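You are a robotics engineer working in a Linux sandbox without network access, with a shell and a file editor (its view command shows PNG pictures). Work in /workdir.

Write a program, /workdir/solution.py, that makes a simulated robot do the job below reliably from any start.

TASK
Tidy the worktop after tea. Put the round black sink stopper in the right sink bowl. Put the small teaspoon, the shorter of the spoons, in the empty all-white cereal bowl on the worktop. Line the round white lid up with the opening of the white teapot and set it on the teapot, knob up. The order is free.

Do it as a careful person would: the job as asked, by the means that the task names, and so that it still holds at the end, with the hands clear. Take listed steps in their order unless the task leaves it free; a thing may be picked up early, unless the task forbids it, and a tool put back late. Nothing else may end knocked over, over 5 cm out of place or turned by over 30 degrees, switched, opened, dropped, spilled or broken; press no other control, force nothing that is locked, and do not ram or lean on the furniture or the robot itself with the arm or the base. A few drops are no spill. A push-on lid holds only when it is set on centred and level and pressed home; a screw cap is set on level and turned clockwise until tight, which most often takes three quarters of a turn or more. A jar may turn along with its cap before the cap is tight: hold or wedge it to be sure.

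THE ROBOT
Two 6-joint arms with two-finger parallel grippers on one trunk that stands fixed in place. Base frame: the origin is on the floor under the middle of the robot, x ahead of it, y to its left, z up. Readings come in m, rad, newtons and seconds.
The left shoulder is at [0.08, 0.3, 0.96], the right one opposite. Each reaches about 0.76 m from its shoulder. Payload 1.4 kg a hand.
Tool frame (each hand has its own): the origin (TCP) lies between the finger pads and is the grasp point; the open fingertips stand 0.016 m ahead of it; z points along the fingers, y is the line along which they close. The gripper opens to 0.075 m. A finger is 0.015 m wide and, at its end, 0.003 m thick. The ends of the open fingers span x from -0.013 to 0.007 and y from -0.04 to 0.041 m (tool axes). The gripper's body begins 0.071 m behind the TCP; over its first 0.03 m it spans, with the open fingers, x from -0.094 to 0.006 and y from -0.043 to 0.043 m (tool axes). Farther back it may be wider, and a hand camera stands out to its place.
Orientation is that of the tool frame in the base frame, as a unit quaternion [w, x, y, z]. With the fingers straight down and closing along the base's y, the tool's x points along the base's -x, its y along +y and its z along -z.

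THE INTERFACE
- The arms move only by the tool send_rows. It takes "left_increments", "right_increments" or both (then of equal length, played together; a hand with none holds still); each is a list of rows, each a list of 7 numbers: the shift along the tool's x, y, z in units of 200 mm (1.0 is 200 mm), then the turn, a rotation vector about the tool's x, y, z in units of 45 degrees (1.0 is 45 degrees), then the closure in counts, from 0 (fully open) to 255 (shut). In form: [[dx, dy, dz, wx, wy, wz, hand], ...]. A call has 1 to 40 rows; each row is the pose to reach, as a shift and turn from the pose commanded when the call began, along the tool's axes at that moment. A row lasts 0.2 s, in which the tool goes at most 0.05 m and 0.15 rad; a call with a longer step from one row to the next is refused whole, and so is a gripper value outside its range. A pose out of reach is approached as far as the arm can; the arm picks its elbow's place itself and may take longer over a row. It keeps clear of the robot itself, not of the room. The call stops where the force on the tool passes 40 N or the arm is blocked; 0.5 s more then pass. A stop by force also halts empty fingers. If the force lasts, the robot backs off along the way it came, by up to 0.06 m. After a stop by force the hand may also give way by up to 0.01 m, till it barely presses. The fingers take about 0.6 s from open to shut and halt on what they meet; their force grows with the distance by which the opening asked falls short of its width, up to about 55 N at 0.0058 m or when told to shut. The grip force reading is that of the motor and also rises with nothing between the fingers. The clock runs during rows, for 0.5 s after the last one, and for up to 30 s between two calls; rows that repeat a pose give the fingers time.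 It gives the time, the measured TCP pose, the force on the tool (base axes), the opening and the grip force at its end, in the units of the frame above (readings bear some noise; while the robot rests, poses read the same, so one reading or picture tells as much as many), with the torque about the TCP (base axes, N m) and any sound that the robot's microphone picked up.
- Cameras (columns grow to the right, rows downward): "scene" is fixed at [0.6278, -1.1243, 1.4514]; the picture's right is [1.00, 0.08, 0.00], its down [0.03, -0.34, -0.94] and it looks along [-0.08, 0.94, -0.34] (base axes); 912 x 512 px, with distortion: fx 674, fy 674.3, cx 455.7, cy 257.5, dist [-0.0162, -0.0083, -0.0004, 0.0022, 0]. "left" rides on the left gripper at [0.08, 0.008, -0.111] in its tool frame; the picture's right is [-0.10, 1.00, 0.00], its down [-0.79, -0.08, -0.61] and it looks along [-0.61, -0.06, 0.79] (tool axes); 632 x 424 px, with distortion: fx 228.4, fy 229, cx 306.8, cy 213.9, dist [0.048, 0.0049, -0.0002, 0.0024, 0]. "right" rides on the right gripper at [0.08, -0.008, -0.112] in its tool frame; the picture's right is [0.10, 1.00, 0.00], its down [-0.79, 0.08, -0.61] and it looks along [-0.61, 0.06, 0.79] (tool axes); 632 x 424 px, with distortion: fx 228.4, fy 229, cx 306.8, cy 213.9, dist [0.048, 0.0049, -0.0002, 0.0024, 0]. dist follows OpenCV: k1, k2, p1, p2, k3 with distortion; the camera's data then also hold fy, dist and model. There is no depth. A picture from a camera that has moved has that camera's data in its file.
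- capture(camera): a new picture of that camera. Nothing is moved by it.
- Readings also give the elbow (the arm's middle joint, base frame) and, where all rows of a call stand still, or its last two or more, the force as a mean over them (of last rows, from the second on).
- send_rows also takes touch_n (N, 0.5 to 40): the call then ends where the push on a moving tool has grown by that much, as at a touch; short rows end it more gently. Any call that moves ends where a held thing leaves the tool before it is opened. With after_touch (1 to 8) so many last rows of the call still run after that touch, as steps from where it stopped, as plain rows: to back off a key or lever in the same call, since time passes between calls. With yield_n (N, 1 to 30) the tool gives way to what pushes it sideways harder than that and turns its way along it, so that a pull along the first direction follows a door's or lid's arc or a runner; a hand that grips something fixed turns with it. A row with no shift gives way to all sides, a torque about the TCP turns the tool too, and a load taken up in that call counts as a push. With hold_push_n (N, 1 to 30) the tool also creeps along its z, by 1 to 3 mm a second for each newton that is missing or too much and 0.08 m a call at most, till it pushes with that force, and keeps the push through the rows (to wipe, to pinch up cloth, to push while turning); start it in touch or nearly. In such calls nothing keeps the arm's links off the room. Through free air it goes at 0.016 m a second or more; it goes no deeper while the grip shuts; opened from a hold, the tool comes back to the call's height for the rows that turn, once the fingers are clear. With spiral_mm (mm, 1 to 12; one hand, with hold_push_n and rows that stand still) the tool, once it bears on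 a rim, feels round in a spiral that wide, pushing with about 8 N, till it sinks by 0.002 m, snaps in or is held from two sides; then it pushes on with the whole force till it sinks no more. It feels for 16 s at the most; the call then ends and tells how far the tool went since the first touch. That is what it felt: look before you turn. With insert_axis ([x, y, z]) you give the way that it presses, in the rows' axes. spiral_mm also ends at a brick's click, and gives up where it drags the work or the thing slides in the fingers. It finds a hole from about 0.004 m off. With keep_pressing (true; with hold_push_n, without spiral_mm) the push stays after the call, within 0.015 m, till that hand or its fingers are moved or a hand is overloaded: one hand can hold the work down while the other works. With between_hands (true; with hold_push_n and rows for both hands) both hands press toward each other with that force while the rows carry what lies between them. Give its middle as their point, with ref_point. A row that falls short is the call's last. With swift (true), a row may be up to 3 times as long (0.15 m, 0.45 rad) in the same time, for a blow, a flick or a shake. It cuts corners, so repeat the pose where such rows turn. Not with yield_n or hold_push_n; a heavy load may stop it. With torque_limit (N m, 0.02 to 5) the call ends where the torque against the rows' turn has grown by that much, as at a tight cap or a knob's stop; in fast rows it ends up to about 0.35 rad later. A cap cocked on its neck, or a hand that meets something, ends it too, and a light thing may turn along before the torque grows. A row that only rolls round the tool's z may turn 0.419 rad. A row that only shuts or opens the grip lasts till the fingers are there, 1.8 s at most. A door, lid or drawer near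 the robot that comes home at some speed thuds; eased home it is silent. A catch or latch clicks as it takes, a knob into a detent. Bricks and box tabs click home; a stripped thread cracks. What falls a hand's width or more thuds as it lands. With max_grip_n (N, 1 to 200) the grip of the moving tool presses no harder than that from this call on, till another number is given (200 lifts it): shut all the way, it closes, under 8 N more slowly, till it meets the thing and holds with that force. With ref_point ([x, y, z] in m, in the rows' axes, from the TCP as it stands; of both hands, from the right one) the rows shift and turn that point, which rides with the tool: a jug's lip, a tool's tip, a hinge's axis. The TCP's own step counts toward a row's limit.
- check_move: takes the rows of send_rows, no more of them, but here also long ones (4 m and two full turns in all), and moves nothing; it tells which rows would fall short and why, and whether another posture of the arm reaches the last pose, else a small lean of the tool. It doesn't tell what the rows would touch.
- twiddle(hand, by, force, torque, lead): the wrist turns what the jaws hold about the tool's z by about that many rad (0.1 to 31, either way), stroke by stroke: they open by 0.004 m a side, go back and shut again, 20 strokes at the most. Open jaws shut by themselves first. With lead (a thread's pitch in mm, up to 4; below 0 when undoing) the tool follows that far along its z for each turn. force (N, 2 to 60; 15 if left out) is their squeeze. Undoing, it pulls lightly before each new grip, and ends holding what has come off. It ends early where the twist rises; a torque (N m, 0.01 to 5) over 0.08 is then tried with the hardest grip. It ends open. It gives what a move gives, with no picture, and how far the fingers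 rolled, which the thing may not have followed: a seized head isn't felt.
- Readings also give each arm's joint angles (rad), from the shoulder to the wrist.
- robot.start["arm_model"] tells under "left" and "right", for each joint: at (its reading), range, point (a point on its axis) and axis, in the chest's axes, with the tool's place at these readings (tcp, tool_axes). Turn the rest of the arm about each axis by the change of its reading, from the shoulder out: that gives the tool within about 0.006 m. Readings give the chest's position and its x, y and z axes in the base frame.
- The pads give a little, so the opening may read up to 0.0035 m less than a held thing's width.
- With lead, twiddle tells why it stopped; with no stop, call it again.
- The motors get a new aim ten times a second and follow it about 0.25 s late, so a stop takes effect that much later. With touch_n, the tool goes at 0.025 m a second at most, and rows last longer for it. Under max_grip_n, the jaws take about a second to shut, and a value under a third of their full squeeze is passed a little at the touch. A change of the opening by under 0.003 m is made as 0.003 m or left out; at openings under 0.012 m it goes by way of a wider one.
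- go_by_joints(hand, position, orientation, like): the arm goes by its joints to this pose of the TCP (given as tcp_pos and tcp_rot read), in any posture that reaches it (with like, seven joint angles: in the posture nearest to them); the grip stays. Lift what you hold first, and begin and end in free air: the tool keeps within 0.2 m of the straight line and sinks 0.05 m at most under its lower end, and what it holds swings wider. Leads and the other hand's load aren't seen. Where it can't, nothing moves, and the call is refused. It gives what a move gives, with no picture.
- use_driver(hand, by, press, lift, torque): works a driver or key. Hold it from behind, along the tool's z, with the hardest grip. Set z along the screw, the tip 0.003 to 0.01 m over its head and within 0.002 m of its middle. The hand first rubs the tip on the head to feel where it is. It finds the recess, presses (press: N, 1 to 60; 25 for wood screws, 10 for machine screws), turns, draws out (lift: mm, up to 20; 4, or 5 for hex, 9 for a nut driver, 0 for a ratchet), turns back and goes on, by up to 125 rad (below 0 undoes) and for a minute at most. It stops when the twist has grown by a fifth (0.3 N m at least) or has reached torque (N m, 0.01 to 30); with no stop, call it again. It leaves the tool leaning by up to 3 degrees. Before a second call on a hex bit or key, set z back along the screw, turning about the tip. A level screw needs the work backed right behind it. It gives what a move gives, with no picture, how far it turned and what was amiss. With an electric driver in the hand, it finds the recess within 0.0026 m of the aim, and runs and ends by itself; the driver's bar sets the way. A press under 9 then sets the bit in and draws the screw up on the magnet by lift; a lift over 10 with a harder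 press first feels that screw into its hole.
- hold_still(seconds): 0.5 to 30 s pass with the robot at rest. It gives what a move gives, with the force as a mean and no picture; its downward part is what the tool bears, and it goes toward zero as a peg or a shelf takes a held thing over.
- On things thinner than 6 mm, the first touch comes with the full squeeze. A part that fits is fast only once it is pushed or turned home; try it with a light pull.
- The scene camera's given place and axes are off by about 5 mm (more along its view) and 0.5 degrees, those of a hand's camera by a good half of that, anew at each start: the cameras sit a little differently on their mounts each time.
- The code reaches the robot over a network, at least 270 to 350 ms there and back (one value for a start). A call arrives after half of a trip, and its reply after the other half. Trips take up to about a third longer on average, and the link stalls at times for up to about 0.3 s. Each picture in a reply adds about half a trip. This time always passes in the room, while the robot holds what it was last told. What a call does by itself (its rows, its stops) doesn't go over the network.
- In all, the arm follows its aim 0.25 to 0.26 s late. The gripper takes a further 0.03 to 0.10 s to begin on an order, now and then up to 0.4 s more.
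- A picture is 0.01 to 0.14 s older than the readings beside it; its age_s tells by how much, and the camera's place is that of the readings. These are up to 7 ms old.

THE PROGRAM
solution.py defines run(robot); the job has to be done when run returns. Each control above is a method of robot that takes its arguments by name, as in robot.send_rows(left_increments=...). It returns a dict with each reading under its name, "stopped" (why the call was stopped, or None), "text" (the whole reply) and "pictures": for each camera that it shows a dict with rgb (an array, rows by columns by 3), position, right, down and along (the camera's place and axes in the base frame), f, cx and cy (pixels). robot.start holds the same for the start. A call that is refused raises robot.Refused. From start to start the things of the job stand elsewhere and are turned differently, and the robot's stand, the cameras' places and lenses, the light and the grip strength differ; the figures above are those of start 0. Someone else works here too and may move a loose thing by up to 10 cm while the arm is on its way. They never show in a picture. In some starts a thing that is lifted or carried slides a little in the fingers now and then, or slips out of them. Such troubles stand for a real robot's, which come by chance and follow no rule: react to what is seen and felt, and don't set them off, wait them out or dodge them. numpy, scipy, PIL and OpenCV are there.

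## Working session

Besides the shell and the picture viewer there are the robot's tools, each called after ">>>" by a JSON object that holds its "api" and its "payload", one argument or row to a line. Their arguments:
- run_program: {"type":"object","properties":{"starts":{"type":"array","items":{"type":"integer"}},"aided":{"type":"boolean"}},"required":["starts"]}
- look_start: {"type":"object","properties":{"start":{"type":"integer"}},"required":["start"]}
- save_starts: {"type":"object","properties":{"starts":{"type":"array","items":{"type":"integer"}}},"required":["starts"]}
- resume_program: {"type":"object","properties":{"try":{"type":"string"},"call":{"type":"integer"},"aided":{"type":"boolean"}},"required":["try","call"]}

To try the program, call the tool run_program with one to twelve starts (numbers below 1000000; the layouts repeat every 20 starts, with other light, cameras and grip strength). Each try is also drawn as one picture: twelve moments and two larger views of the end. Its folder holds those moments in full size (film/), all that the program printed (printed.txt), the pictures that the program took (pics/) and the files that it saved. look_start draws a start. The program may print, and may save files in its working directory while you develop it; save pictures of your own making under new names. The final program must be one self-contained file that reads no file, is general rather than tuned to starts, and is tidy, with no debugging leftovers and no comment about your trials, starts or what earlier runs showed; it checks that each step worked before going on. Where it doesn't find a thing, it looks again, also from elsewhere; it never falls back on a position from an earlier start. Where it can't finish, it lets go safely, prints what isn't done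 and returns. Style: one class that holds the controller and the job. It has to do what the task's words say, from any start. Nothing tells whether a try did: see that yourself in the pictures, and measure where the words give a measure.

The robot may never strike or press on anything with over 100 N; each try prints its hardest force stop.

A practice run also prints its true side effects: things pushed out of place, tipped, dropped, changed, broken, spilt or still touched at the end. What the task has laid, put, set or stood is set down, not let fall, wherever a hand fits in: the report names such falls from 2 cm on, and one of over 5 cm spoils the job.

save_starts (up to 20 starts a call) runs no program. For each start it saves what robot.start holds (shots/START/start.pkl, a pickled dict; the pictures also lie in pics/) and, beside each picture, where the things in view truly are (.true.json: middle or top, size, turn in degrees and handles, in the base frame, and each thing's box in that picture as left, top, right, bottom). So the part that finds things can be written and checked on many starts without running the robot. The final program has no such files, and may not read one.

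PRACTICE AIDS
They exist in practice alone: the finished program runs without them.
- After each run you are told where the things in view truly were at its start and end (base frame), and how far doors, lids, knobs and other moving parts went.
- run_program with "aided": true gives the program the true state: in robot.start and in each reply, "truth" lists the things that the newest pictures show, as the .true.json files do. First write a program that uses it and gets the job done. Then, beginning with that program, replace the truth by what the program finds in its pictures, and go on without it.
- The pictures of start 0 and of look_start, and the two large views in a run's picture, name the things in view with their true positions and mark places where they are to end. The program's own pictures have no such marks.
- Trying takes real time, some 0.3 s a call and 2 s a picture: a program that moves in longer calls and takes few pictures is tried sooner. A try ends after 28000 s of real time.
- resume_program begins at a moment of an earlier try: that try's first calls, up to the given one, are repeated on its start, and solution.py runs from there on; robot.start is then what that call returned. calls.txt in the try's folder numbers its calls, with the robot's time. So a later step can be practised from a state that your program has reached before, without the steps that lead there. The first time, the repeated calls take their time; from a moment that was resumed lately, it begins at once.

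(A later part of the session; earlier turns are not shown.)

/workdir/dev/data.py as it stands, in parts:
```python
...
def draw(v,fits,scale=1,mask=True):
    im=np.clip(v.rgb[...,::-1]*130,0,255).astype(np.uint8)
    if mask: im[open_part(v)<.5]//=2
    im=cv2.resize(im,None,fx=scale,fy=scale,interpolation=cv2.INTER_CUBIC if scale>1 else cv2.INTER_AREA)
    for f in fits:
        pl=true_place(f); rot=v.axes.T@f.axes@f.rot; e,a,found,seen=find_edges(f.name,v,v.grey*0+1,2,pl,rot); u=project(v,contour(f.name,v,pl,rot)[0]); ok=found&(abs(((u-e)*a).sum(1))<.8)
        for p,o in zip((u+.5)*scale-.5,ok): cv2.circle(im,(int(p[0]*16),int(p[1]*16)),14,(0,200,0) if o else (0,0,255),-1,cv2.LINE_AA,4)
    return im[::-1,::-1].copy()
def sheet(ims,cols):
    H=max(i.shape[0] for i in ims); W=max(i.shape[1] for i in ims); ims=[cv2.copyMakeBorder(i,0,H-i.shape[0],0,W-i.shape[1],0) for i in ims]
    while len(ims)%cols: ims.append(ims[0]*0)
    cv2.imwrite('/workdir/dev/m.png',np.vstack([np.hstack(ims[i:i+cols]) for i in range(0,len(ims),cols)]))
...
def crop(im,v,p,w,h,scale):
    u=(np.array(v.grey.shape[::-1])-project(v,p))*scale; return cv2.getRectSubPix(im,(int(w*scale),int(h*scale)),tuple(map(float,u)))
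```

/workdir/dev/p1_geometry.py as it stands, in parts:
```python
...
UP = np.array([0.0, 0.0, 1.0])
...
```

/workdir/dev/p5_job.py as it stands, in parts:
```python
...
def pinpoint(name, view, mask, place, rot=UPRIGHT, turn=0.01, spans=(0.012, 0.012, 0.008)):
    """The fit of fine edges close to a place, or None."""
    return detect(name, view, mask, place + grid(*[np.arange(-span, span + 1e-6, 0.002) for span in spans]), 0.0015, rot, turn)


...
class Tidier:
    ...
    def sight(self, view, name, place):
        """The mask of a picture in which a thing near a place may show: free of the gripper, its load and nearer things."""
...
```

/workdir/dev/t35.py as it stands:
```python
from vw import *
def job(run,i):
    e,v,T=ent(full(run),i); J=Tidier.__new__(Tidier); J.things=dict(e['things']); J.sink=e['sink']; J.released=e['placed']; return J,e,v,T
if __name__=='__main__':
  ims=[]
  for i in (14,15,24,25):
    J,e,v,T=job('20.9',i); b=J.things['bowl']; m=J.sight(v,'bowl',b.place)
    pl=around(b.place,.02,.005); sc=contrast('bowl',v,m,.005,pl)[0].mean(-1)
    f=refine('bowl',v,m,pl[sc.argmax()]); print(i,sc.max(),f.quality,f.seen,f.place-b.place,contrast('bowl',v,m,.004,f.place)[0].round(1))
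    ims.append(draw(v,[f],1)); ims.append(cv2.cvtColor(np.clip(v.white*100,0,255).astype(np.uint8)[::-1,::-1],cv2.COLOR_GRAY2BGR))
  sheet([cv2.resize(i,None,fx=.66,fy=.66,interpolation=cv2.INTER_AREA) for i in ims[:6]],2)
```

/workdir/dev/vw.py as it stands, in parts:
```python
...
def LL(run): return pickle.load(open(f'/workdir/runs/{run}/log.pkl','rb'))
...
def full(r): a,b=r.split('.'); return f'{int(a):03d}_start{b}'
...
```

```bash
cd /workdir/dev; cut -c1-150 ../runs/023_start16/trace.txt | sed -n '3,60p' | grep -v -E "FAIL|STOP"; cat > t44.py <<'E'
from t35 import *
ims=[]
for r in sys.argv[1:]:
  for i,e in enumerate(LL(full(r))):
    if 'line_up/peep' not in e['tag']: continue
    J,e,v,T=job(r,i); p=J.things['teapot'].place; g=pinpoint('rim',v,J.sight(v,'teapot',v.pos),p); print(r,i,g and (g.quality.round(2),g.seen.round(2),((g.place-p)*1e3).round(1)),'eye-pot',((v.pos-p)*1e3).round())
    ims.append(crop(draw(v,[g] if g else [],2.4),v,p+.116*UP,170,70,2.4))
sheet(ims,3)
E
python t44.py 23.12 23.13 23.14 23.15 23.16 23.17 23.18 23.19 20.0 20.1 20.10 20.9
```

```text
[55] look #16 l stopper e[3,0,0] yaw0 q0.84 d0.20
[58] look #17 l stopper e[3,0,0] yaw0 q0.73 d0.19
[72] lower 14 [0.0,0.6,1.3] push [ 0  0 -9] F [ 3 -1  6]
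[73] grip 0.002
[86] lower 9 [1.4,-0.2,33.2] push [ -9   2 -25] F [0 0 9]
   [91] TRUTH sink stopper [0.402, 0.206, 0.918] -> [0.541, 0.237, 0.694] 16.0 0
      dish q0.98 [1.1,-3.0,1.7] tilt1.0
[94] look #19 r spoon e[0,-7,0] yaw0 q0.54 d0.18
[98] look #20 r spoon e[1,-7,0] yaw-0 q0.49 d0.17
[108] lower 10 [-0.2,-0.7,0.4] push [-2  0 -4] F [2 0 3]
[109] grip 0.0048
   [118] TRUTH teaspoon [0.401, -0.193, 0.917] -> [0.477, -0.144, 0.917] -91.0 18
   [118] TRUTH cereal bowl [0.571, -0.219, 0.944] -> [0.553, -0.142, 0.944] 8.0 0
[118] look #21 r bowl e[4,-7,0] q0.82 d0.29
[120] look #22 r bowl e[4,-5,1] q0.76 d0.26
      filled False s0.85
      filled False s0.87
      filled False s0.86
      filled False s0.95
[131] look #26 r spoon e[1,-11,0] yaw-1 q0.46 d0.22
[133] look #27 r spoon e[1,-9,0] yaw-2 q0.46 d0.22
[148] lower 10 [0.7,0.1,0.8] push [ 0 -1  3] F [5 0 2]
[149] grip 0.0275
   [158] TRUTH teaspoon [0.477, -0.144, 0.917] -> [0.402, -0.181, 0.917] -93.0 18
   [158] TRUTH cereal bowl [0.553, -0.142, 0.944] -> [0.56, -0.129, 0.944] 12.0 0
[158] look #28 r spoon e[3,-4,0] yaw-0 q0.50 d0.20
[161] look #29 r spoon e[2,-7,0] yaw-2 q0.50 d0.17
[171] lower 10 [0.2,0.7,0.7] push [-1 -1  1] F [5 1 1]
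[172] grip 0.0048
   [179] TRUTH teaspoon [0.402, -0.181, 0.917] -> [0.4, -0.177, 0.917] -91.0 18
[179] look #30 r spoon e[3,-5,0] yaw-0 q0.57 d0.19
[182] look #31 r spoon e[2,-8,0] yaw-2 q0.53 d0.17
[192] lower 10 [0.6,-0.2,0.3] push [-1  0 -4] F [2 0 2]
[193] grip 0.0046
[197] look #32 r bowl e[5,-7,2] q0.82 d0.27
[200] look #33 r bowl MISSED
[218] lower 17 [0.7,0.5,4.9] push [  1  -1 -13] F [-6 -2  0]
   [224] TRUTH teaspoon [0.578, -0.104, 1.041] -> [0.58, -0.105, 0.966] -119.0 44
[224] look #34 r bowl e[2,-6,0] q0.90 d0.22
      filled True s0.86
[227] look #35 r lid e[0,-2,2] q0.94 d0.20
[240] lower 10 [-0.3,-1.4,-1.5] push [ 0  0 -6] F [-1  1  3]
[241] grip 0.0185
[245] lid in hand #36 [6.3,-2.0,1.7] pitch-9 roll-0
      rim q0.71 [1.7,-4.1,-0.2] tilt0.8
[248] lid in hand #37 [-0.1,0.1,0.4] pitch-9 roll0
[257] lower 9 [0.8,-0.2,9.2] push [ -1   0 -19] F [-4 -1  1]
   [262] TRUTH teapot lid [0.639, -0.015, 1.07] -> [0.641, -0.011, 1.039] -151.0 0
      seam q0.93 [0.5,-2.1,0.2] tilt0.8
[264] end 584.9 cpu 49 pics 39
23.12 17 (np.float64(0.76), np.float64(1.0), array([ 1.5, -1.8,  2. ])) eye-pot [-150. -108.  155.]
23.13 17 (np.float64(0.75), np.float64(1.0), array([ 2.6, -3.3,  2.9])) eye-pot [-171.  -83.  154.]
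23.14 19 (np.float64(0.64), np.float64(1.0), array([ 1. , -2.9,  0.9])) eye-pot [-183.  -47.  151.]
23.15 17 (np.float64(0.7), np.float64(1.0), array([ 1. , -2.6,  1.1])) eye-pot [-170.  -86.  151.]
23.16 36 (np.float64(0.71), np.float64(1.0), array([ 1.7, -4.1, -0.2])) eye-pot [-131. -132.  157.]
23.17 17 (np.float64(0.6), np.float64(1.0), array([ 0.2, -2.2,  1.1])) eye-pot [-186.  -30.  154.]
23.18 17 (np.float64(0.69), np.float64(1.0), array([ 1.1, -1.1,  1.3])) eye-pot [-181.  -54.  151.]
23.19 19 (np.float64(0.69), np.float64(1.0), array([ 1.6, -4.2,  2. ])) eye-pot [-167.  -97.  153.]
20.0 17 (np.float64(0.79), np.float64(1.0), array([ 0.4, -1.9,  1.2])) eye-pot [-171.  -84.  156.]
20.1 19 (np.float64(0.8), np.float64(1.0), array([ 1.8, -1.2,  0.4])) eye-pot [-176.   63.  160.]
20.10 17 (np.float64(0.72), np.float64(1.0), array([ 0.2, -5.6,  0.6])) eye-pot [-164.  -83.  162.]
20.9 28 (np.float64(0.75), np.float64(1.0), array([3.5, 1. , 4.7])) eye-pot [-161.  101.  158.]
```

View /workdir/runs/023_start16/film.png

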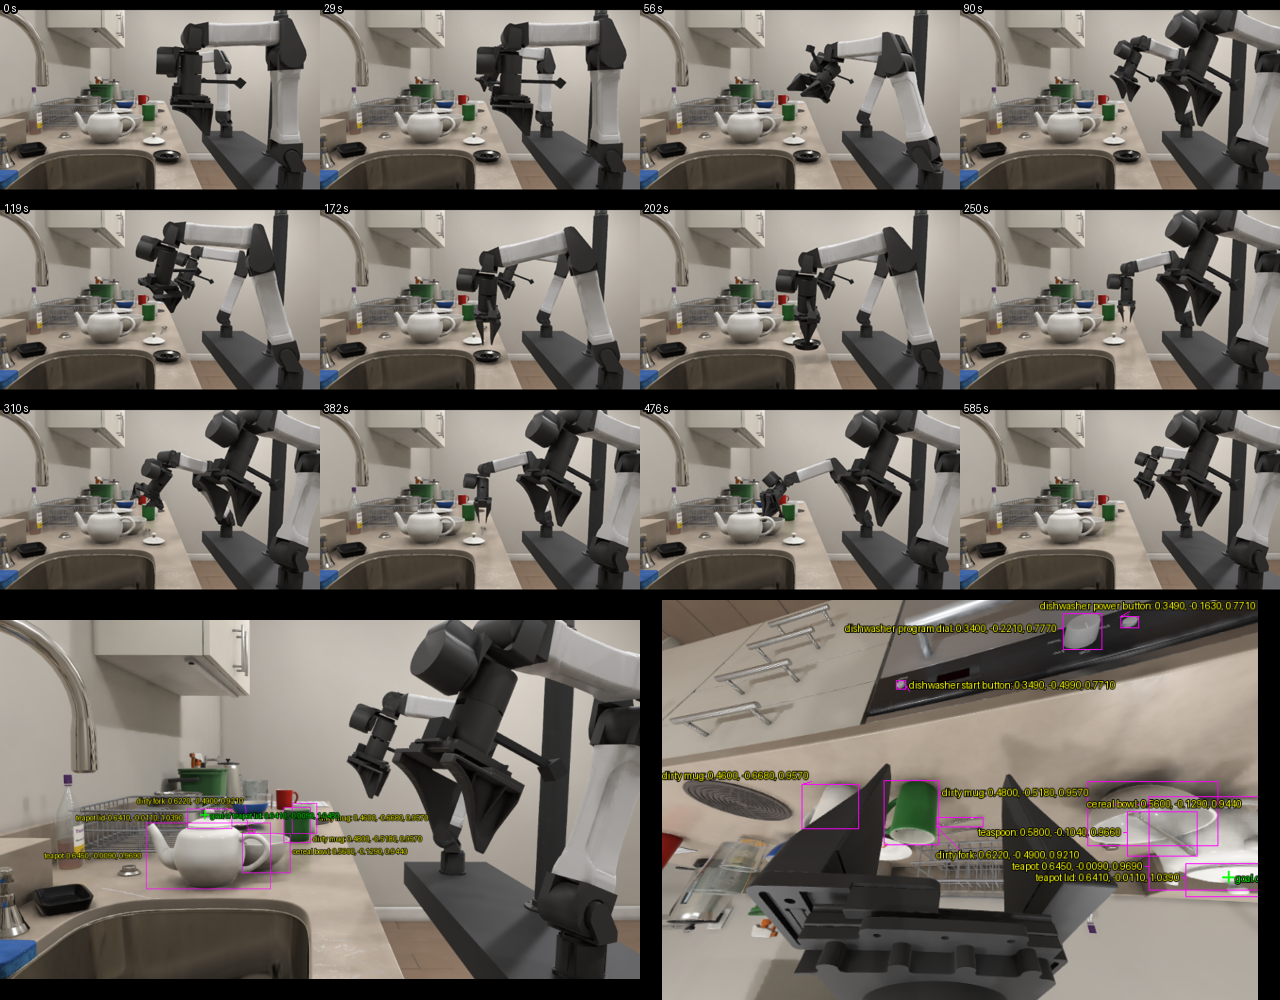

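```bash
cd /workdir/dev; ls; wc -l p*.py
```

```text
__pycache__
base.py
build.py
cache_009_start1.pkl
cache_010_start0.pkl
cache_010_start12.pkl
cache_010_start16.pkl
cache_010_start17.pkl
cache_010_start19.pkl
cache_010_start3.pkl
cache_010_start6.pkl
cache_010_start9.pkl
cal.pkl
cal.py
cal2.py
cal_009_start1.pkl
cal_010_start0.pkl
cal_010_start12.pkl
cal_010_start16.pkl
cal_010_start17.pkl
cal_010_start19.pkl
cal_010_start3.pkl
cal_010_start6.pkl
cal_010_start9.pkl
cl.py
core.py
ctl.py
data.py
devtail.py
ed.py
fing.py
fing2.py
jm.py
k2.py
kin.py
list.py
m.png
mont.py
o1.txt
o2.txt
old_p5.py
p1_geometry.py
p2_vision.py
p3_marks.py
p4_old.txt
p4_room.py
p5_job.py
p5_old.py
patch_cock.py
patch_spoon.py
plot.py
prof.pkl
prof.py
prof2.pkl
prof2.py
reach.py
sheet.py
sheet0.png
sheet1.png
sheet2.png
sheet3.png
sheet4.png
showlog.py
side.py
sink.py
sm.py
steps.py
survey_search.py
t1.py
t10.py
t11.py
t12.py
t13.py
t14.py
t15.py
t16.py
t17.py
t18.py
t19.py
t2.py
t20.py
t21.py
t22.py
t23.py
t24.pkl
t24.py
t25.py
t26.py
t27.py
t28.pkl
t28.py
t29.py
t3.py
t30.py
t31.py
t32.py
t33.py
t34.py
t35.py
t36.py
t37.py
t38.py
t39.py
t4.py
t40.pkl
t40.py
t41.py
t42.py
t43.py
t44.py
t5.py
t6.py
t7.py
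t8.py
t9.py
vw.py
x1.py
zoom.py
   136 p1_geometry.py
   260 p2_vision.py
    81 p3_marks.py
   120 p4_room.py
   738 p5_job.py
   681 p5_old.py
    11 patch_cock.py
     5 patch_spoon.py
    12 plot.py
    81 prof.py
    56 prof2.py
  2181 total
```

View /workdir/dev/m.png

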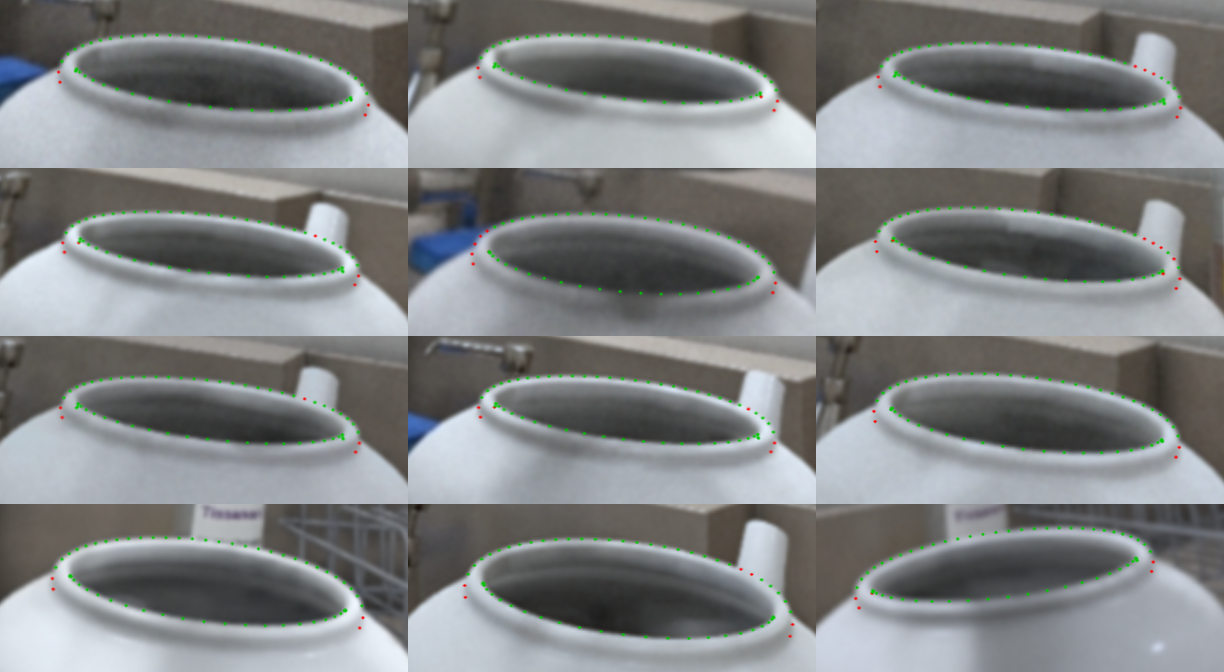

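```bash
cd /workdir/dev; cat p1_geometry.py p2_vision.py
```

```text
"""Tidy the worktop after tea: stopper into the right sink bowl, teaspoon into the cereal bowl, lid onto the teapot.

Things are found in the hand cameras by their known shapes. The same sightings calibrate the arms' joint
offsets. Every grasp is chosen by searching for poses that are in reach and clear of the room.
Units are metres and radians; places are in the base frame unless they are said to be in the tool frame.
"""
from types import SimpleNamespace as Record

import cv2
import numpy as np
from scipy.optimize import least_squares
from scipy.sparse.csgraph import dijkstra
from scipy.spatial.transform import Rotation

UP = np.array([0.0, 0.0, 1.0])
OPEN = 0.075

# The arm: turret, upper arm, forearm, wrist and tool, each in its own frame; and the joint ranges that are used.
LINKS = np.array([[.02, 0, 0], [0, 0, .264], [-.06, 0, .245], [0, 0, .074], [.044, 0, .1664]])
LOWEST = np.array([-1.5, -0.9, 0.55, -1.48, 0.15, -2.0])
HIGHEST = np.array([1.5, 1.9, 2.8, 1.48, 2.99, 2.0])
# Rows of balls that wrap the arm: link, first centre and radius, last centre and radius, number of balls.
ARM_HULL = [(1, [0, 0, 0, .05], [0, 0, -.2, .04], 5), (2, [0, 0, 0, .034], [0, 0, -.24, .034], 9),
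            (3, [0, 0, -.04, .034], [-.06, 0, 0, .036], 3), (4, [-.044, 0, -.11, .032], [-.044, 0, -.17, .032], 3),
            (4, [-.01, -.028, -.087, .019], [-.01, .028, -.087, .019], 3),
            (4, [-.078, -.028, -.087, .019], [-.078, .028, -.087, .019], 3),
            (4, [.01, 0, -.119, .01], [.06, 0, -.119, .01], 4), (4, [.086, -.008, -.119, .016], [.086, .008, -.119, .016], 2)]
FINGER_HULL = [(4, [.001, .002, .01, .005], [-.006, .016, -.06, .015], 6), (4, [-.012, .002, 0, .006], [-.082, .012, -.06, .014], 6)]
# A finger's outline as its camera sees it, and the corners that hide the view, in the tool frame with y from the pad.
FINGER_OUTLINE = np.array([[-.044, .0015, -.03], [-.019, .0002, 0], [-.006, .0003, .016], [.0052, .0003, .016],
                           [.0052, .003, .016], [.006, .0045, .005], [.006, .0061, -.006], [.006, .0105, -.02], [.006, .0192, -.04]])
FINGER_ROOT = np.array([[.006, 0, -.07], [.006, .026, -.052], [.006, .02, -.07], [-.095, 0, -.055], [-.095, .02, -.06]])
PALM = np.array([[x, y, z] for x in (-.095, .009) for y in (-.046, .046) for z in (-.066, -.11)])
# Joint angles of the right arm for the first look round and for waiting; the left arm mirrors them.
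SURVEY = np.array([[.3, -.3, 1.45, 1.35, 1.57, 0], [-.15, .4, 1.15, 1.35, .66, 1.7],
                   [.45, .25, 1.1, 1.25, 1.57, 0], [.85, .35, 1.25, 1.3, 2.45, -1.65]])
PARKED = np.array([-.35, -.35, 1.75, 1.35, 1.57, 0])

# The kitchen: heights, and places measured from the middle of the right sink bowl.
TOP, SINK_FLOOR = 0.91, 0.686
FRONT_EDGE = -0.295
FIXTURES = np.array([[[-.2, -1.5, 0], [.5, -.745, 1.02]], [[.1, -1.5, 0], [.6, -.5, 1.04]],
                     [[.18, -1.5, 0], [.6, 1, .95]], [[.22, -1.5, 0], [.6, 1, 1.3]], [[.03, .09, 1.1], [.3, .25, 1.35]]])

# Turned things as (radius, height) profiles.
PROFILES = {
    "stopper": np.array([[.034, 0], [.0435, .0135], [.0437, .0162], [.043, .017]]),
    "lid": np.array([[.036, 0], [.0425, .0085], [.0427, .0105], [.0422, .0112], [.0343, .0154], [.0255, .0195], [.0117, .0228]]),
    "bowl": np.array([[.026, 0], [.04, .0112], [.0542, .021], [.0662, .0378], [.0716, .0534], [.0747, .0659], [.0745, .068]]),
    "teapot": np.array([[.0426, .0005], [.0504, .0088], [.0599, .0255], [.0673, .041], [.0708, .0606], [.0682, .0775],
                        [.0635, .0943], [.0579, .1055], [.0478, .1112], [.0435, .1164], [.0413, .1188]])}


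def unit(vectors):
    return vectors / (np.linalg.norm(vectors, axis=-1, keepdims=True) + 1e-12)


def level(angle):
    return np.stack([np.cos(angle), np.sin(angle), np.zeros_like(angle)], -1)


def grid(*axes):
    """Every combination of the given values, one to a row."""
    return np.stack(np.meshgrid(*axes, indexing="ij"), -1).reshape(-1, len(axes))


def about(axis, angle):
    """Rotation matrices about the x, y or z axis (0, 1, 2)."""
    i, j = (axis + 1) % 3, (axis + 2) % 3
    out = np.zeros(np.shape(angle) + (3, 3))
    out[..., axis, axis] = 1
    out[..., i, i] = out[..., j, j] = np.cos(angle)
    out[..., j, i], out[..., i, j] = np.sin(angle), -np.sin(angle)
    return out


def attitude(heading, tilt, lean=0.0):
    """The tool pointing down, tilted up toward the heading and leant sideways."""
    return about(2, heading) @ about(0, lean) @ about(1, np.pi - tilt)


def mirrored(arm, joints):
    return joints if arm.name == "right" else joints * [-1, 1, 1, 1, -1, -1] + [0, 0, 0, 0, np.pi, 0]


def link_frames(arm, joints):
    """Far end and orientation of each link."""
    q = np.moveaxis(joints, -1, 0)
    turret = about(2, q[0])
    rots = [turret] + [turret @ about(1, pitch) for pitch in np.cumsum(q[1:4], 0)]
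    rots.append(rots[-1] @ about(0, q[4] - np.pi / 2) @ about(2, q[5]))
    return arm.base + np.cumsum([rot @ link for rot, link in zip(rots, LINKS)], 0), rots


def tool_pose(arm, joints):
    ends, rots = link_frames(arm, joints)
    return ends[-1], rots[-1]


def solve_joints(arm, pos, rot):
    """Joint angles for tool poses, elbow up. Out of reach, the elbow comes out straight and so under its range."""
    hub = pos - rot @ LINKS[4] - arm.base
    swivel = np.arctan2(hub[..., 1], hub[..., 0])
    local = about(2, -swivel) @ rot
    pitch = np.arctan2(local[..., 0, 2], local[..., 2, 2]) % (2 * np.pi)
    _, upper, fore, wrist, _ = LINKS[:, 2] + 1j * LINKS[:, 0]
    span = hub[..., 2] + 1j * (np.hypot(hub[..., 0], hub[..., 1]) - LINKS[0, 0]) - wrist * np.exp(1j * pitch)
    cosine = (abs(span) ** 2 - abs(upper) ** 2 - abs(fore) ** 2) / (2 * abs(upper * fore))
    elbow = np.arccos(np.clip(cosine, -1, 1)) - np.angle(fore)
    shoulder = np.angle(span / (upper + fore * np.exp(1j * elbow)))
    return np.stack([swivel, shoulder, elbow, pitch - shoulder - elbow, np.arccos(np.clip(local[..., 1, 2], -1, 1)),
                     np.arctan2(local[..., 1, 0], local[..., 1, 1])], -1)


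def slack(arm, joints):
    """How far the joints are inside their ranges; below zero a pose is out of reach."""
    return np.minimum(joints - arm.offsets - LOWEST, HIGHEST - joints + arm.offsets).min(-1)


def project(view, points):
    seen = (points - view.pos) @ view.axes.T
    depth = np.maximum(seen[..., 2], 1e-3)
    x, y = np.clip(seen[..., 0] / depth, -3, 3), np.clip(seen[..., 1] / depth, -3, 3)
    k1, k2, p1, p2, k3 = view.dist
    r = x * x + y * y
    stretch = 1 + r * (k1 + r * (k2 + r * k3))
    return np.stack([view.fx * (x * stretch + 2 * p1 * x * y + p2 * (r + 2 * x * x)) + view.cx,
                     view.fy * (y * stretch + p1 * (r + 2 * y * y) + 2 * p2 * x * y) + view.cy], -1)


def sample(image, pixels):
    """The image's values at any array of pixel places; zero outside it."""
    flat = pixels.reshape(-1, 2).astype(np.float32)
    padded = np.concatenate([flat, np.zeros((-len(flat) % 1024, 2), np.float32)]).reshape(-1, 1024, 2)
    values = cv2.remap(image, padded, None, cv2.INTER_LINEAR, borderMode=cv2.BORDER_CONSTANT)
    return values.reshape(-1, *image.shape[2:])[:len(flat)].reshape(*pixels.shape[:-1], *image.shape[2:])
from p1_geometry import *

# The worktop's cut-out round the right sink bowl, from its middle.
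CUT_OUT = np.pad([[-.186, .2], [-.186, .12], [-.186, .04], [-.1854, -.03], [-.1835, -.072], [-.177, -.112], [-.164, -.1395],
                  [-.144, -.1625], [-.12, -.1755], [-.075, -.183], [.005, -.185], [.075, -.179], [.1145, -.172], [.144, -.158],
                  [.168, -.133], [.182, -.102], [.189, -.062], [.19, .023]], ((0, 0), (0, 1)))
# Round edges: radius and height of a ring, how far the edge lies outside that ring, on which side it is darker,
# and from which angle to which it shows, counted from the camera's side. They are the stopper's dish, the teapot's
# mouth from above and its rim from the side, the lid from below, and the seam under the domed lid on the teapot.
ARCS = {"dish": np.array([[.0213, .0123, 0, -1, -3.05, 3.05], [.0379, .016, 0, 1, -3.05, 3.05]]),
        "mouth": np.array([[.0416, .1162, -.0027, -1, -3.05, 3.05]]),
        "rim": np.array([[.0411, .1162, -.0027, -1, -1.5, 1.5], [.0403, .1162, .0027, 1, 1.2, 5.08]]),
        "underside": np.array([[.0351, .0015, -.0014, -1, -1.5, 1.5], [.0351, .0015, .0014, -1, 1.2, 5.08],
                               [.0412, .0076, .0015, -1, .6, 1.8], [.0412, .0076, .0015, -1, -1.8, -.6]]),
        "seam": np.array([[.0412, .0108, .0015, 1, -1.6, 1.6]])}
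DARK = ("stopper", "sink", "worktop", "fingers", "underside", "dish")
UPRIGHT = np.eye(3)


def place_camera(view):
    """Work out where the camera truly stood from the motors' angles and the arm's calibration."""
    arm = view.arm
    view.tcp, view.tool = tool_pose(arm, view.motors + arm.offsets)
    view.pos = view.tcp + view.tool @ (view.seat + arm.mount[:3])
    view.axes = view.facing @ cv2.Rodrigues(arm.mount[3:])[0] @ view.tool.T


def both_fingers(points, opening):
    one = points + [0, opening / 2, 0]
    return [one, one * [1, -1, 1]]


def make_view(arm, picture, pose, opening):
    """A hand camera's picture with its place on the tool, as a grey image and as one that sets white off from beige."""
    pos, rot = pose
    rgb = cv2.GaussianBlur(picture["rgb"].astype(np.float32), (0, 0), 0.7)
    balanced = rgb / np.median(rgb[:len(rgb) // 2], axis=(0, 1))
    view = Record(arm=arm, motors=solve_joints(arm, pos, rot), opening=opening, rgb=balanced,
                  white=2 * balanced[..., 2] + 0.5 * balanced[..., 1] - 1.5 * balanced[..., 0], grey=balanced.mean(-1),
                  seat=(picture["position"] - pos) @ rot, dist=picture["dist"],
                  facing=np.array([picture["right"], picture["down"], picture["along"]]) @ rot,
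                  fx=picture["f"], fy=picture["fy"], cx=picture["cx"], cy=picture["cy"])
    place_camera(view)
    return view


def open_part(view, bodies=()):
    """A mask of what the gripper and the given bodies leave in sight."""
    mask = np.pad(np.ones(np.subtract(view.grey.shape, 6), np.float32), 3)
    gripper = both_fingers(np.vstack([FINGER_OUTLINE, FINGER_ROOT]), view.opening) + [PALM]
    for points in [view.tcp + part @ view.tool.T for part in gripper] + list(bodies):
        hull = cv2.convexHull(np.rint(project(view, points)).astype(np.int32))
        cv2.fillConvexPoly(mask, hull, 0)
        cv2.polylines(mask, [hull], True, 0, 6)
    return mask


def along(corners, per_side):
    """Points along a polygonal line, and its direction at each."""
    steps = (np.arange((len(corners) - 1) * per_side) + 0.5) / per_side
    side = steps.astype(int)
    way = corners[side + 1] - corners[side]
    return corners[side] + (steps - side)[:, None] * way, unit(way)


def circle(radius, height, count=24):
    return radius * level((np.arange(count) + 0.5) * 2 * np.pi / count) + height * UP


def solid(name, place):
    return np.vstack([circle(radius, height) for radius, height in PROFILES[name]]) + place


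def silhouette(profile, eye, count):
    """Outline points and outward normals of a convex turned shape, seen from one or many places in its own frame."""
    radius, height = profile.T
    sight = unit(UP * height.mean() - eye)
    across = unit(np.cross(sight, UP + [1e-6, 0, 0]))
    steep = np.abs(sight[..., 2:])
    flat = np.minimum(1, steep + np.ptp(height) / (2 * radius.max()) * np.sqrt(1 - steep ** 2) + 0.03)
    angle = (np.arange(count)[:, None] + 0.5) * 2 * np.pi / count
    normal = out = unit(across * flat * np.cos(angle) + np.cross(across, sight) * np.sin(angle))
    for _ in range(3):
        spoke = normal * [1, 1, 0]
        best = (np.linalg.norm(spoke, axis=-1, keepdims=True) * radius + normal[..., 2:] * height).argmax(-1)[..., None]
        points = unit(spoke) * radius[best] + UP * height[best]
        normal = out - sight * (((points - eye) * out).sum(-1) / ((points - eye) * sight).sum(-1))[..., None]
    return points, unit(normal)


def arcs(table, eye, count):
    """Outline points of rounded rims, seen from one or many places in their own frame, and the way to the darker side."""
    pieces = [np.linspace(row, row[[0, 1, 2, 3, 5, 4]], int(count * (row[5] - row[4]) / 8)) for row in table]
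    radius, height, tube, side, angle, _ = np.vstack(pieces).T[..., None]
    spoke = level(np.arctan2(eye[..., 1], eye[..., 0]) + angle[:, 0])
    core = radius * spoke + height * UP
    outward = unit(np.cross(np.cross(UP, spoke), eye - core))
    outward *= np.sign(eye[..., 2:] - height)
    return core + tube * outward, side * outward


def contour(name, view, place, rot=UPRIGHT, count=72):
    """Points on the edges that a thing shows to the camera, with the way to each edge's darker side."""
    place = place[..., None, :]
    eye = (view.pos - place) @ rot
    if name == "fingers":
        (points, ways), (others, other_ways) = (along(side, 4) for side in both_fingers(FINGER_OUTLINE, view.opening))
        points = np.vstack([points, others])
        darker = unit(np.cross(points - eye, np.vstack([ways, -other_ways])))
    elif name in ("sink", "worktop"):
        lines = [along(CUT_OUT, count // 16), along(np.array([[FRONT_EDGE, -.72, 0], [FRONT_EDGE, .2, 0]]), count)]
        points, ways = lines[0] if name == "sink" else np.concatenate(lines, 1)
        darker = unit(np.cross(eye - points, ways))
    elif name in ARCS:
        points, darker = arcs(ARCS[name], eye, count)
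        if name == "seam":
            dome = np.array(silhouette(PROFILES["lid"], eye, count))[..., :count // 2, :]
            points, darker = np.concatenate([(points, darker), dome], -2)
    else:
        points, darker = silhouette(PROFILES[name], eye, count)
        darker = -darker if name in DARK else darker
        if name == "teapot" and view.pos[2] > TOP + 0.22:
            points, darker = np.concatenate([(points, darker), arcs(ARCS["mouth"], eye, count)], -2)
    back = np.swapaxes(rot, -1, -2)
    return place + points @ back, darker @ back


def brightness(name, view):
    return view.grey if name in DARK else view.white


def contrast(name, view, mask, width, place, rot=UPRIGHT):
    """How well the contour parts bright from dark, -1 to 1 at each point that is in sight; and which those are."""
    points, darker = contour(name, view, place, rot, 32)
    pixels = project(view, np.stack([points - width * darker, points + width * darker]))
    bright, dark = sample(brightness(name, view), pixels)
    seen = sample(mask, pixels).min(0) > 0.99
    return seen * np.tanh((bright - dark) / (0.06 * (abs(bright) + abs(dark)) + 0.02)), seen


def find_edges(name, view, mask, reach, place, rot):
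    """The nearest clear edge across each contour point: its pixel, the way across it, whether found, whether in sight."""
    points, darker = contour(name, view, place, rot)
    pixels = project(view, points)
    tangent = unit(project(view, points + 1e-3 * unit(np.cross(darker, points - view.pos))) - pixels)
    across = tangent[:, ::-1] * [1, -1]
    across *= np.sign(((project(view, points + 1e-3 * darker) - pixels) * across).sum(-1))[:, None]
    steps = np.arange(-reach - 1, reach + 1.01, 0.25)
    line = pixels[:, None] + steps[:, None] * across[:, None]
    values = np.mean([sample(brightness(name, view), line + shift * tangent[:, None]) for shift in (-1, 0, 1)], 0)
    drop = (values[:, :-8] - values[:, 8:]) / (abs(values[:, :-8]) + abs(values[:, 8:]) + 0.2).mean(1, keepdims=True)
    best = (drop / (1 + (steps[4:-4] / (1.5 * reach)) ** 2)).argmax(1)
    rows = np.arange(len(best))
    near = np.clip(best[:, None] + np.arange(-3, 4), 0, drop.shape[1] - 1)
    best = near[rows, drop[rows[:, None], near].argmax(1)]
    seen = (sample(mask, line) > 0.99).all(1)
    found = seen & (drop[rows, best] > 0.01) & (best > 0) & (best < drop.shape[1] - 1)
    return line[rows, best + 4], across, found, seen


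def refine(name, view, mask, place, rot=UPRIGHT, reach=6, shift=0.03, turn=0.01):
    """Fit a thing's contour to the picture's edges, letting it shift and turn by about so much."""
    prior = np.diag(np.repeat([shift, turn], 3) ** -2.0)
    change, blur = np.zeros(6), max(1, 0.0013 * view.fx / np.linalg.norm(place - view.pos)) if name in PROFILES else 1
    for reach in np.geomspace(reach, 2 * blur, 4):
        turned = Rotation.from_rotvec(change[3:]).as_matrix() @ rot
        edges, across, found, seen = find_edges(name, view, mask, reach, place + change[:3], turned)
        weights = found / 0.5 ** 2
        for _ in range(4):
            trials = change + 2e-4 * np.eye(7, 6, -1)
            points = contour(name, view, place + trials[:, :3], Rotation.from_rotvec(trials[:, 3:]).as_matrix() @ rot)[0]
            misses = ((project(view, points) - edges) * across).sum(-1)
            slope = (misses[1:] - misses[0]) / 2e-4
            sureness = (slope * weights) @ slope.T
            step = -np.linalg.solve(sureness + prior, (slope * weights) @ misses[0] + prior @ change)
            change, miss = change + step, misses[0] + step @ slope
            weights = found / 0.5 ** 2 / (1 + (miss / (0.25 * reach)) ** 2)
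    place, rot = place + change[:3], Rotation.from_rotvec(change[3:]).as_matrix() @ rot
    parted, tested = contrast(name, view, mask, 0.004 if name in PROFILES or name in ("sink", "worktop") else 0.001, place, rot)
    quality = (found & (abs(miss) < 0.8 * blur)).sum() / max(seen.sum(), 1) * parted.sum() / max(tested.sum(), 1)
    return Record(name=name, view=view, eye=view.pos, axes=view.axes, place=place, rot=rot, sureness=sureness,
                  seen=seen.mean(), quality=quality, worth=quality * np.sqrt(seen.mean()))


def detect(name, view, mask, places, width, rot=UPRIGHT, turn=0.01):
    """The best fit of a thing among candidate places that lie about a width apart, or None if none is good."""
    if name in PROFILES:
        pixels = project(view, places + rot @ UP * PROFILES[name][:, 1].mean())
        places = places[((pixels > 0) & (pixels < mask.shape[::-1])).all(1)]
    if not len(places):
        return None
    scores = np.concatenate([contrast(name, view, mask, width, part, rot)[0].mean(-1)
                             for part in np.array_split(places, len(places) // 3000 + 1)])
    fits = []
    while len(fits) < 3 and scores.max() > 0.1:
        place = places[scores.argmax()]
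        scores[np.linalg.norm(places - place, axis=1) < 3 * width] = -1
        for size in width * np.array([0.7, 0.5, 0.35, 0.35]) if name in PROFILES else []:
            trials = place + size * grid(*[[0, -1, 1]] * 3)
            place = trials[contrast(name, view, mask, size, trials, rot)[0].mean(-1).argmax()]
        reach = np.clip(1.2 * width * view.fx / np.linalg.norm(place - view.pos), 3, 10)
        fits.append(refine(name, view, mask, place, rot, reach, turn=turn))
    good = [fit for fit in fits if fit.seen > (0.2 if name == "worktop" else 0.4) and fit.quality > 0.38
            and np.linalg.norm(places - fit.place, axis=1).min() < 0.012 + 2 * width]
    return max(good, key=lambda fit: fit.worth, default=None)


def true_place(fit):
    """Where a fit lies under the present calibration."""
    return fit.view.pos + (fit.place - fit.eye) @ fit.axes.T @ fit.view.axes


def calibrate(arms, sightings):
    """Find the joint offsets and camera mounts with which all sightings of a thing meet, upright on the worktop."""
    keys = list(dict.fromkeys(fit.key for fit in sightings))
    views = list({id(fit.view): fit.view for fit in sightings}.values())
    which = [keys.index(fit.key) for fit in sightings]
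    eye, axes, place, rot, sureness = (np.array([vars(fit)[field] for fit in sightings])
                                       for field in ("eye", "axes", "place", "rot", "sureness"))
    spread = 2 * np.linalg.inv(sureness + 4 * np.eye(6)) + np.diag([0, 0, 0, 1, 1, 1]) * 0.006 ** 2
    ray = place - eye
    spread[:, :3, :3] += (0.012 ** 2 * ray[:, :, None] * ray[:, None]
                          + (0.0007 + 0.002 * np.linalg.norm(ray, axis=1))[:, None, None] ** 2 * np.eye(3))
    weights = np.linalg.inv(np.linalg.cholesky(spread))
    doubt = np.r_[np.radians([1.5, 1.5, 2, 2.5, 2.5, 3]), [0.0015] * 3, np.radians([0.4] * 3)]
    usual = np.array([np.r_[np.zeros(6), arm.finger_shift, np.zeros(3)] for arm in arms])

    def landmarks(values):
        return np.c_[values[24:].reshape(-1, 2) / 100, np.full(len(keys), TOP)]

    def misses(values, softness):
        for arm, own in zip(arms, usual + values[:24].reshape(2, 12) * doubt):
            arm.offsets, arm.mount = own[:6], own[6:]
        for view in views:
            place_camera(view)
        back = axes.transpose(0, 2, 1) @ [fit.view.axes for fit in sightings]
        rays = landmarks(values)[which] - [fit.view.pos for fit in sightings]
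        skew = back @ rot.transpose(0, 2, 1)
        errors = np.c_[(back @ rays[..., None])[..., 0] - ray, (skew - skew.transpose(0, 2, 1))[:, [2, 0, 1], [1, 2, 0]] / 2]
        errors = (weights @ errors[..., None])[..., 0]
        size = (errors ** 2).sum(1, keepdims=True) / softness ** 2 + 1e-9
        return np.r_[values[:24], (errors * np.sqrt(np.log1p(size) / size)).ravel()]

    spots = np.array([np.median([true_place(fit) for fit in sightings if fit.key == key], 0) for key in keys])
    values = np.r_[(([np.r_[arm.offsets, arm.mount] for arm in arms] - usual) / doubt).ravel(), 100 * spots[:, :2].ravel()]
    for softness in (8, 2.5):
        values = least_squares(misses, values, method="lm", xtol=1e-4, ftol=1e-4, args=(softness,)).x
    misses(values, softness)
    return dict(zip(keys, landmarks(values)))


def find_mount(arm, views):
    """How far the camera sits from its given place, going by where it sees its own fingers."""
    shifts = grid(*[np.arange(-0.009, 0.0091, 0.001)] * 3)
    whole = np.ones_like(views[0].grey)
    scores = sum(contrast("fingers", view, whole, 0.001, view.tcp + shifts @ view.tool.T, view.tool)[0].sum(-1) for view in views)
    fits = [refine("fingers", view, whole, view.tcp + view.tool @ shifts[scores.argmax()], view.tool, 2.5, 0.003, 1e-5) for view in views]
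    weights = [fit.rot.T @ fit.sureness[:3, :3] @ fit.rot * fit.quality ** 4 + np.eye(3) for fit in fits]
    arm.finger_shift = np.linalg.solve(sum(weights), sum(w @ ((fit.view.tcp - fit.place) @ fit.rot) for w, fit in zip(weights, fits)))
    arm.mount = np.r_[arm.finger_shift, np.zeros(3)]
```

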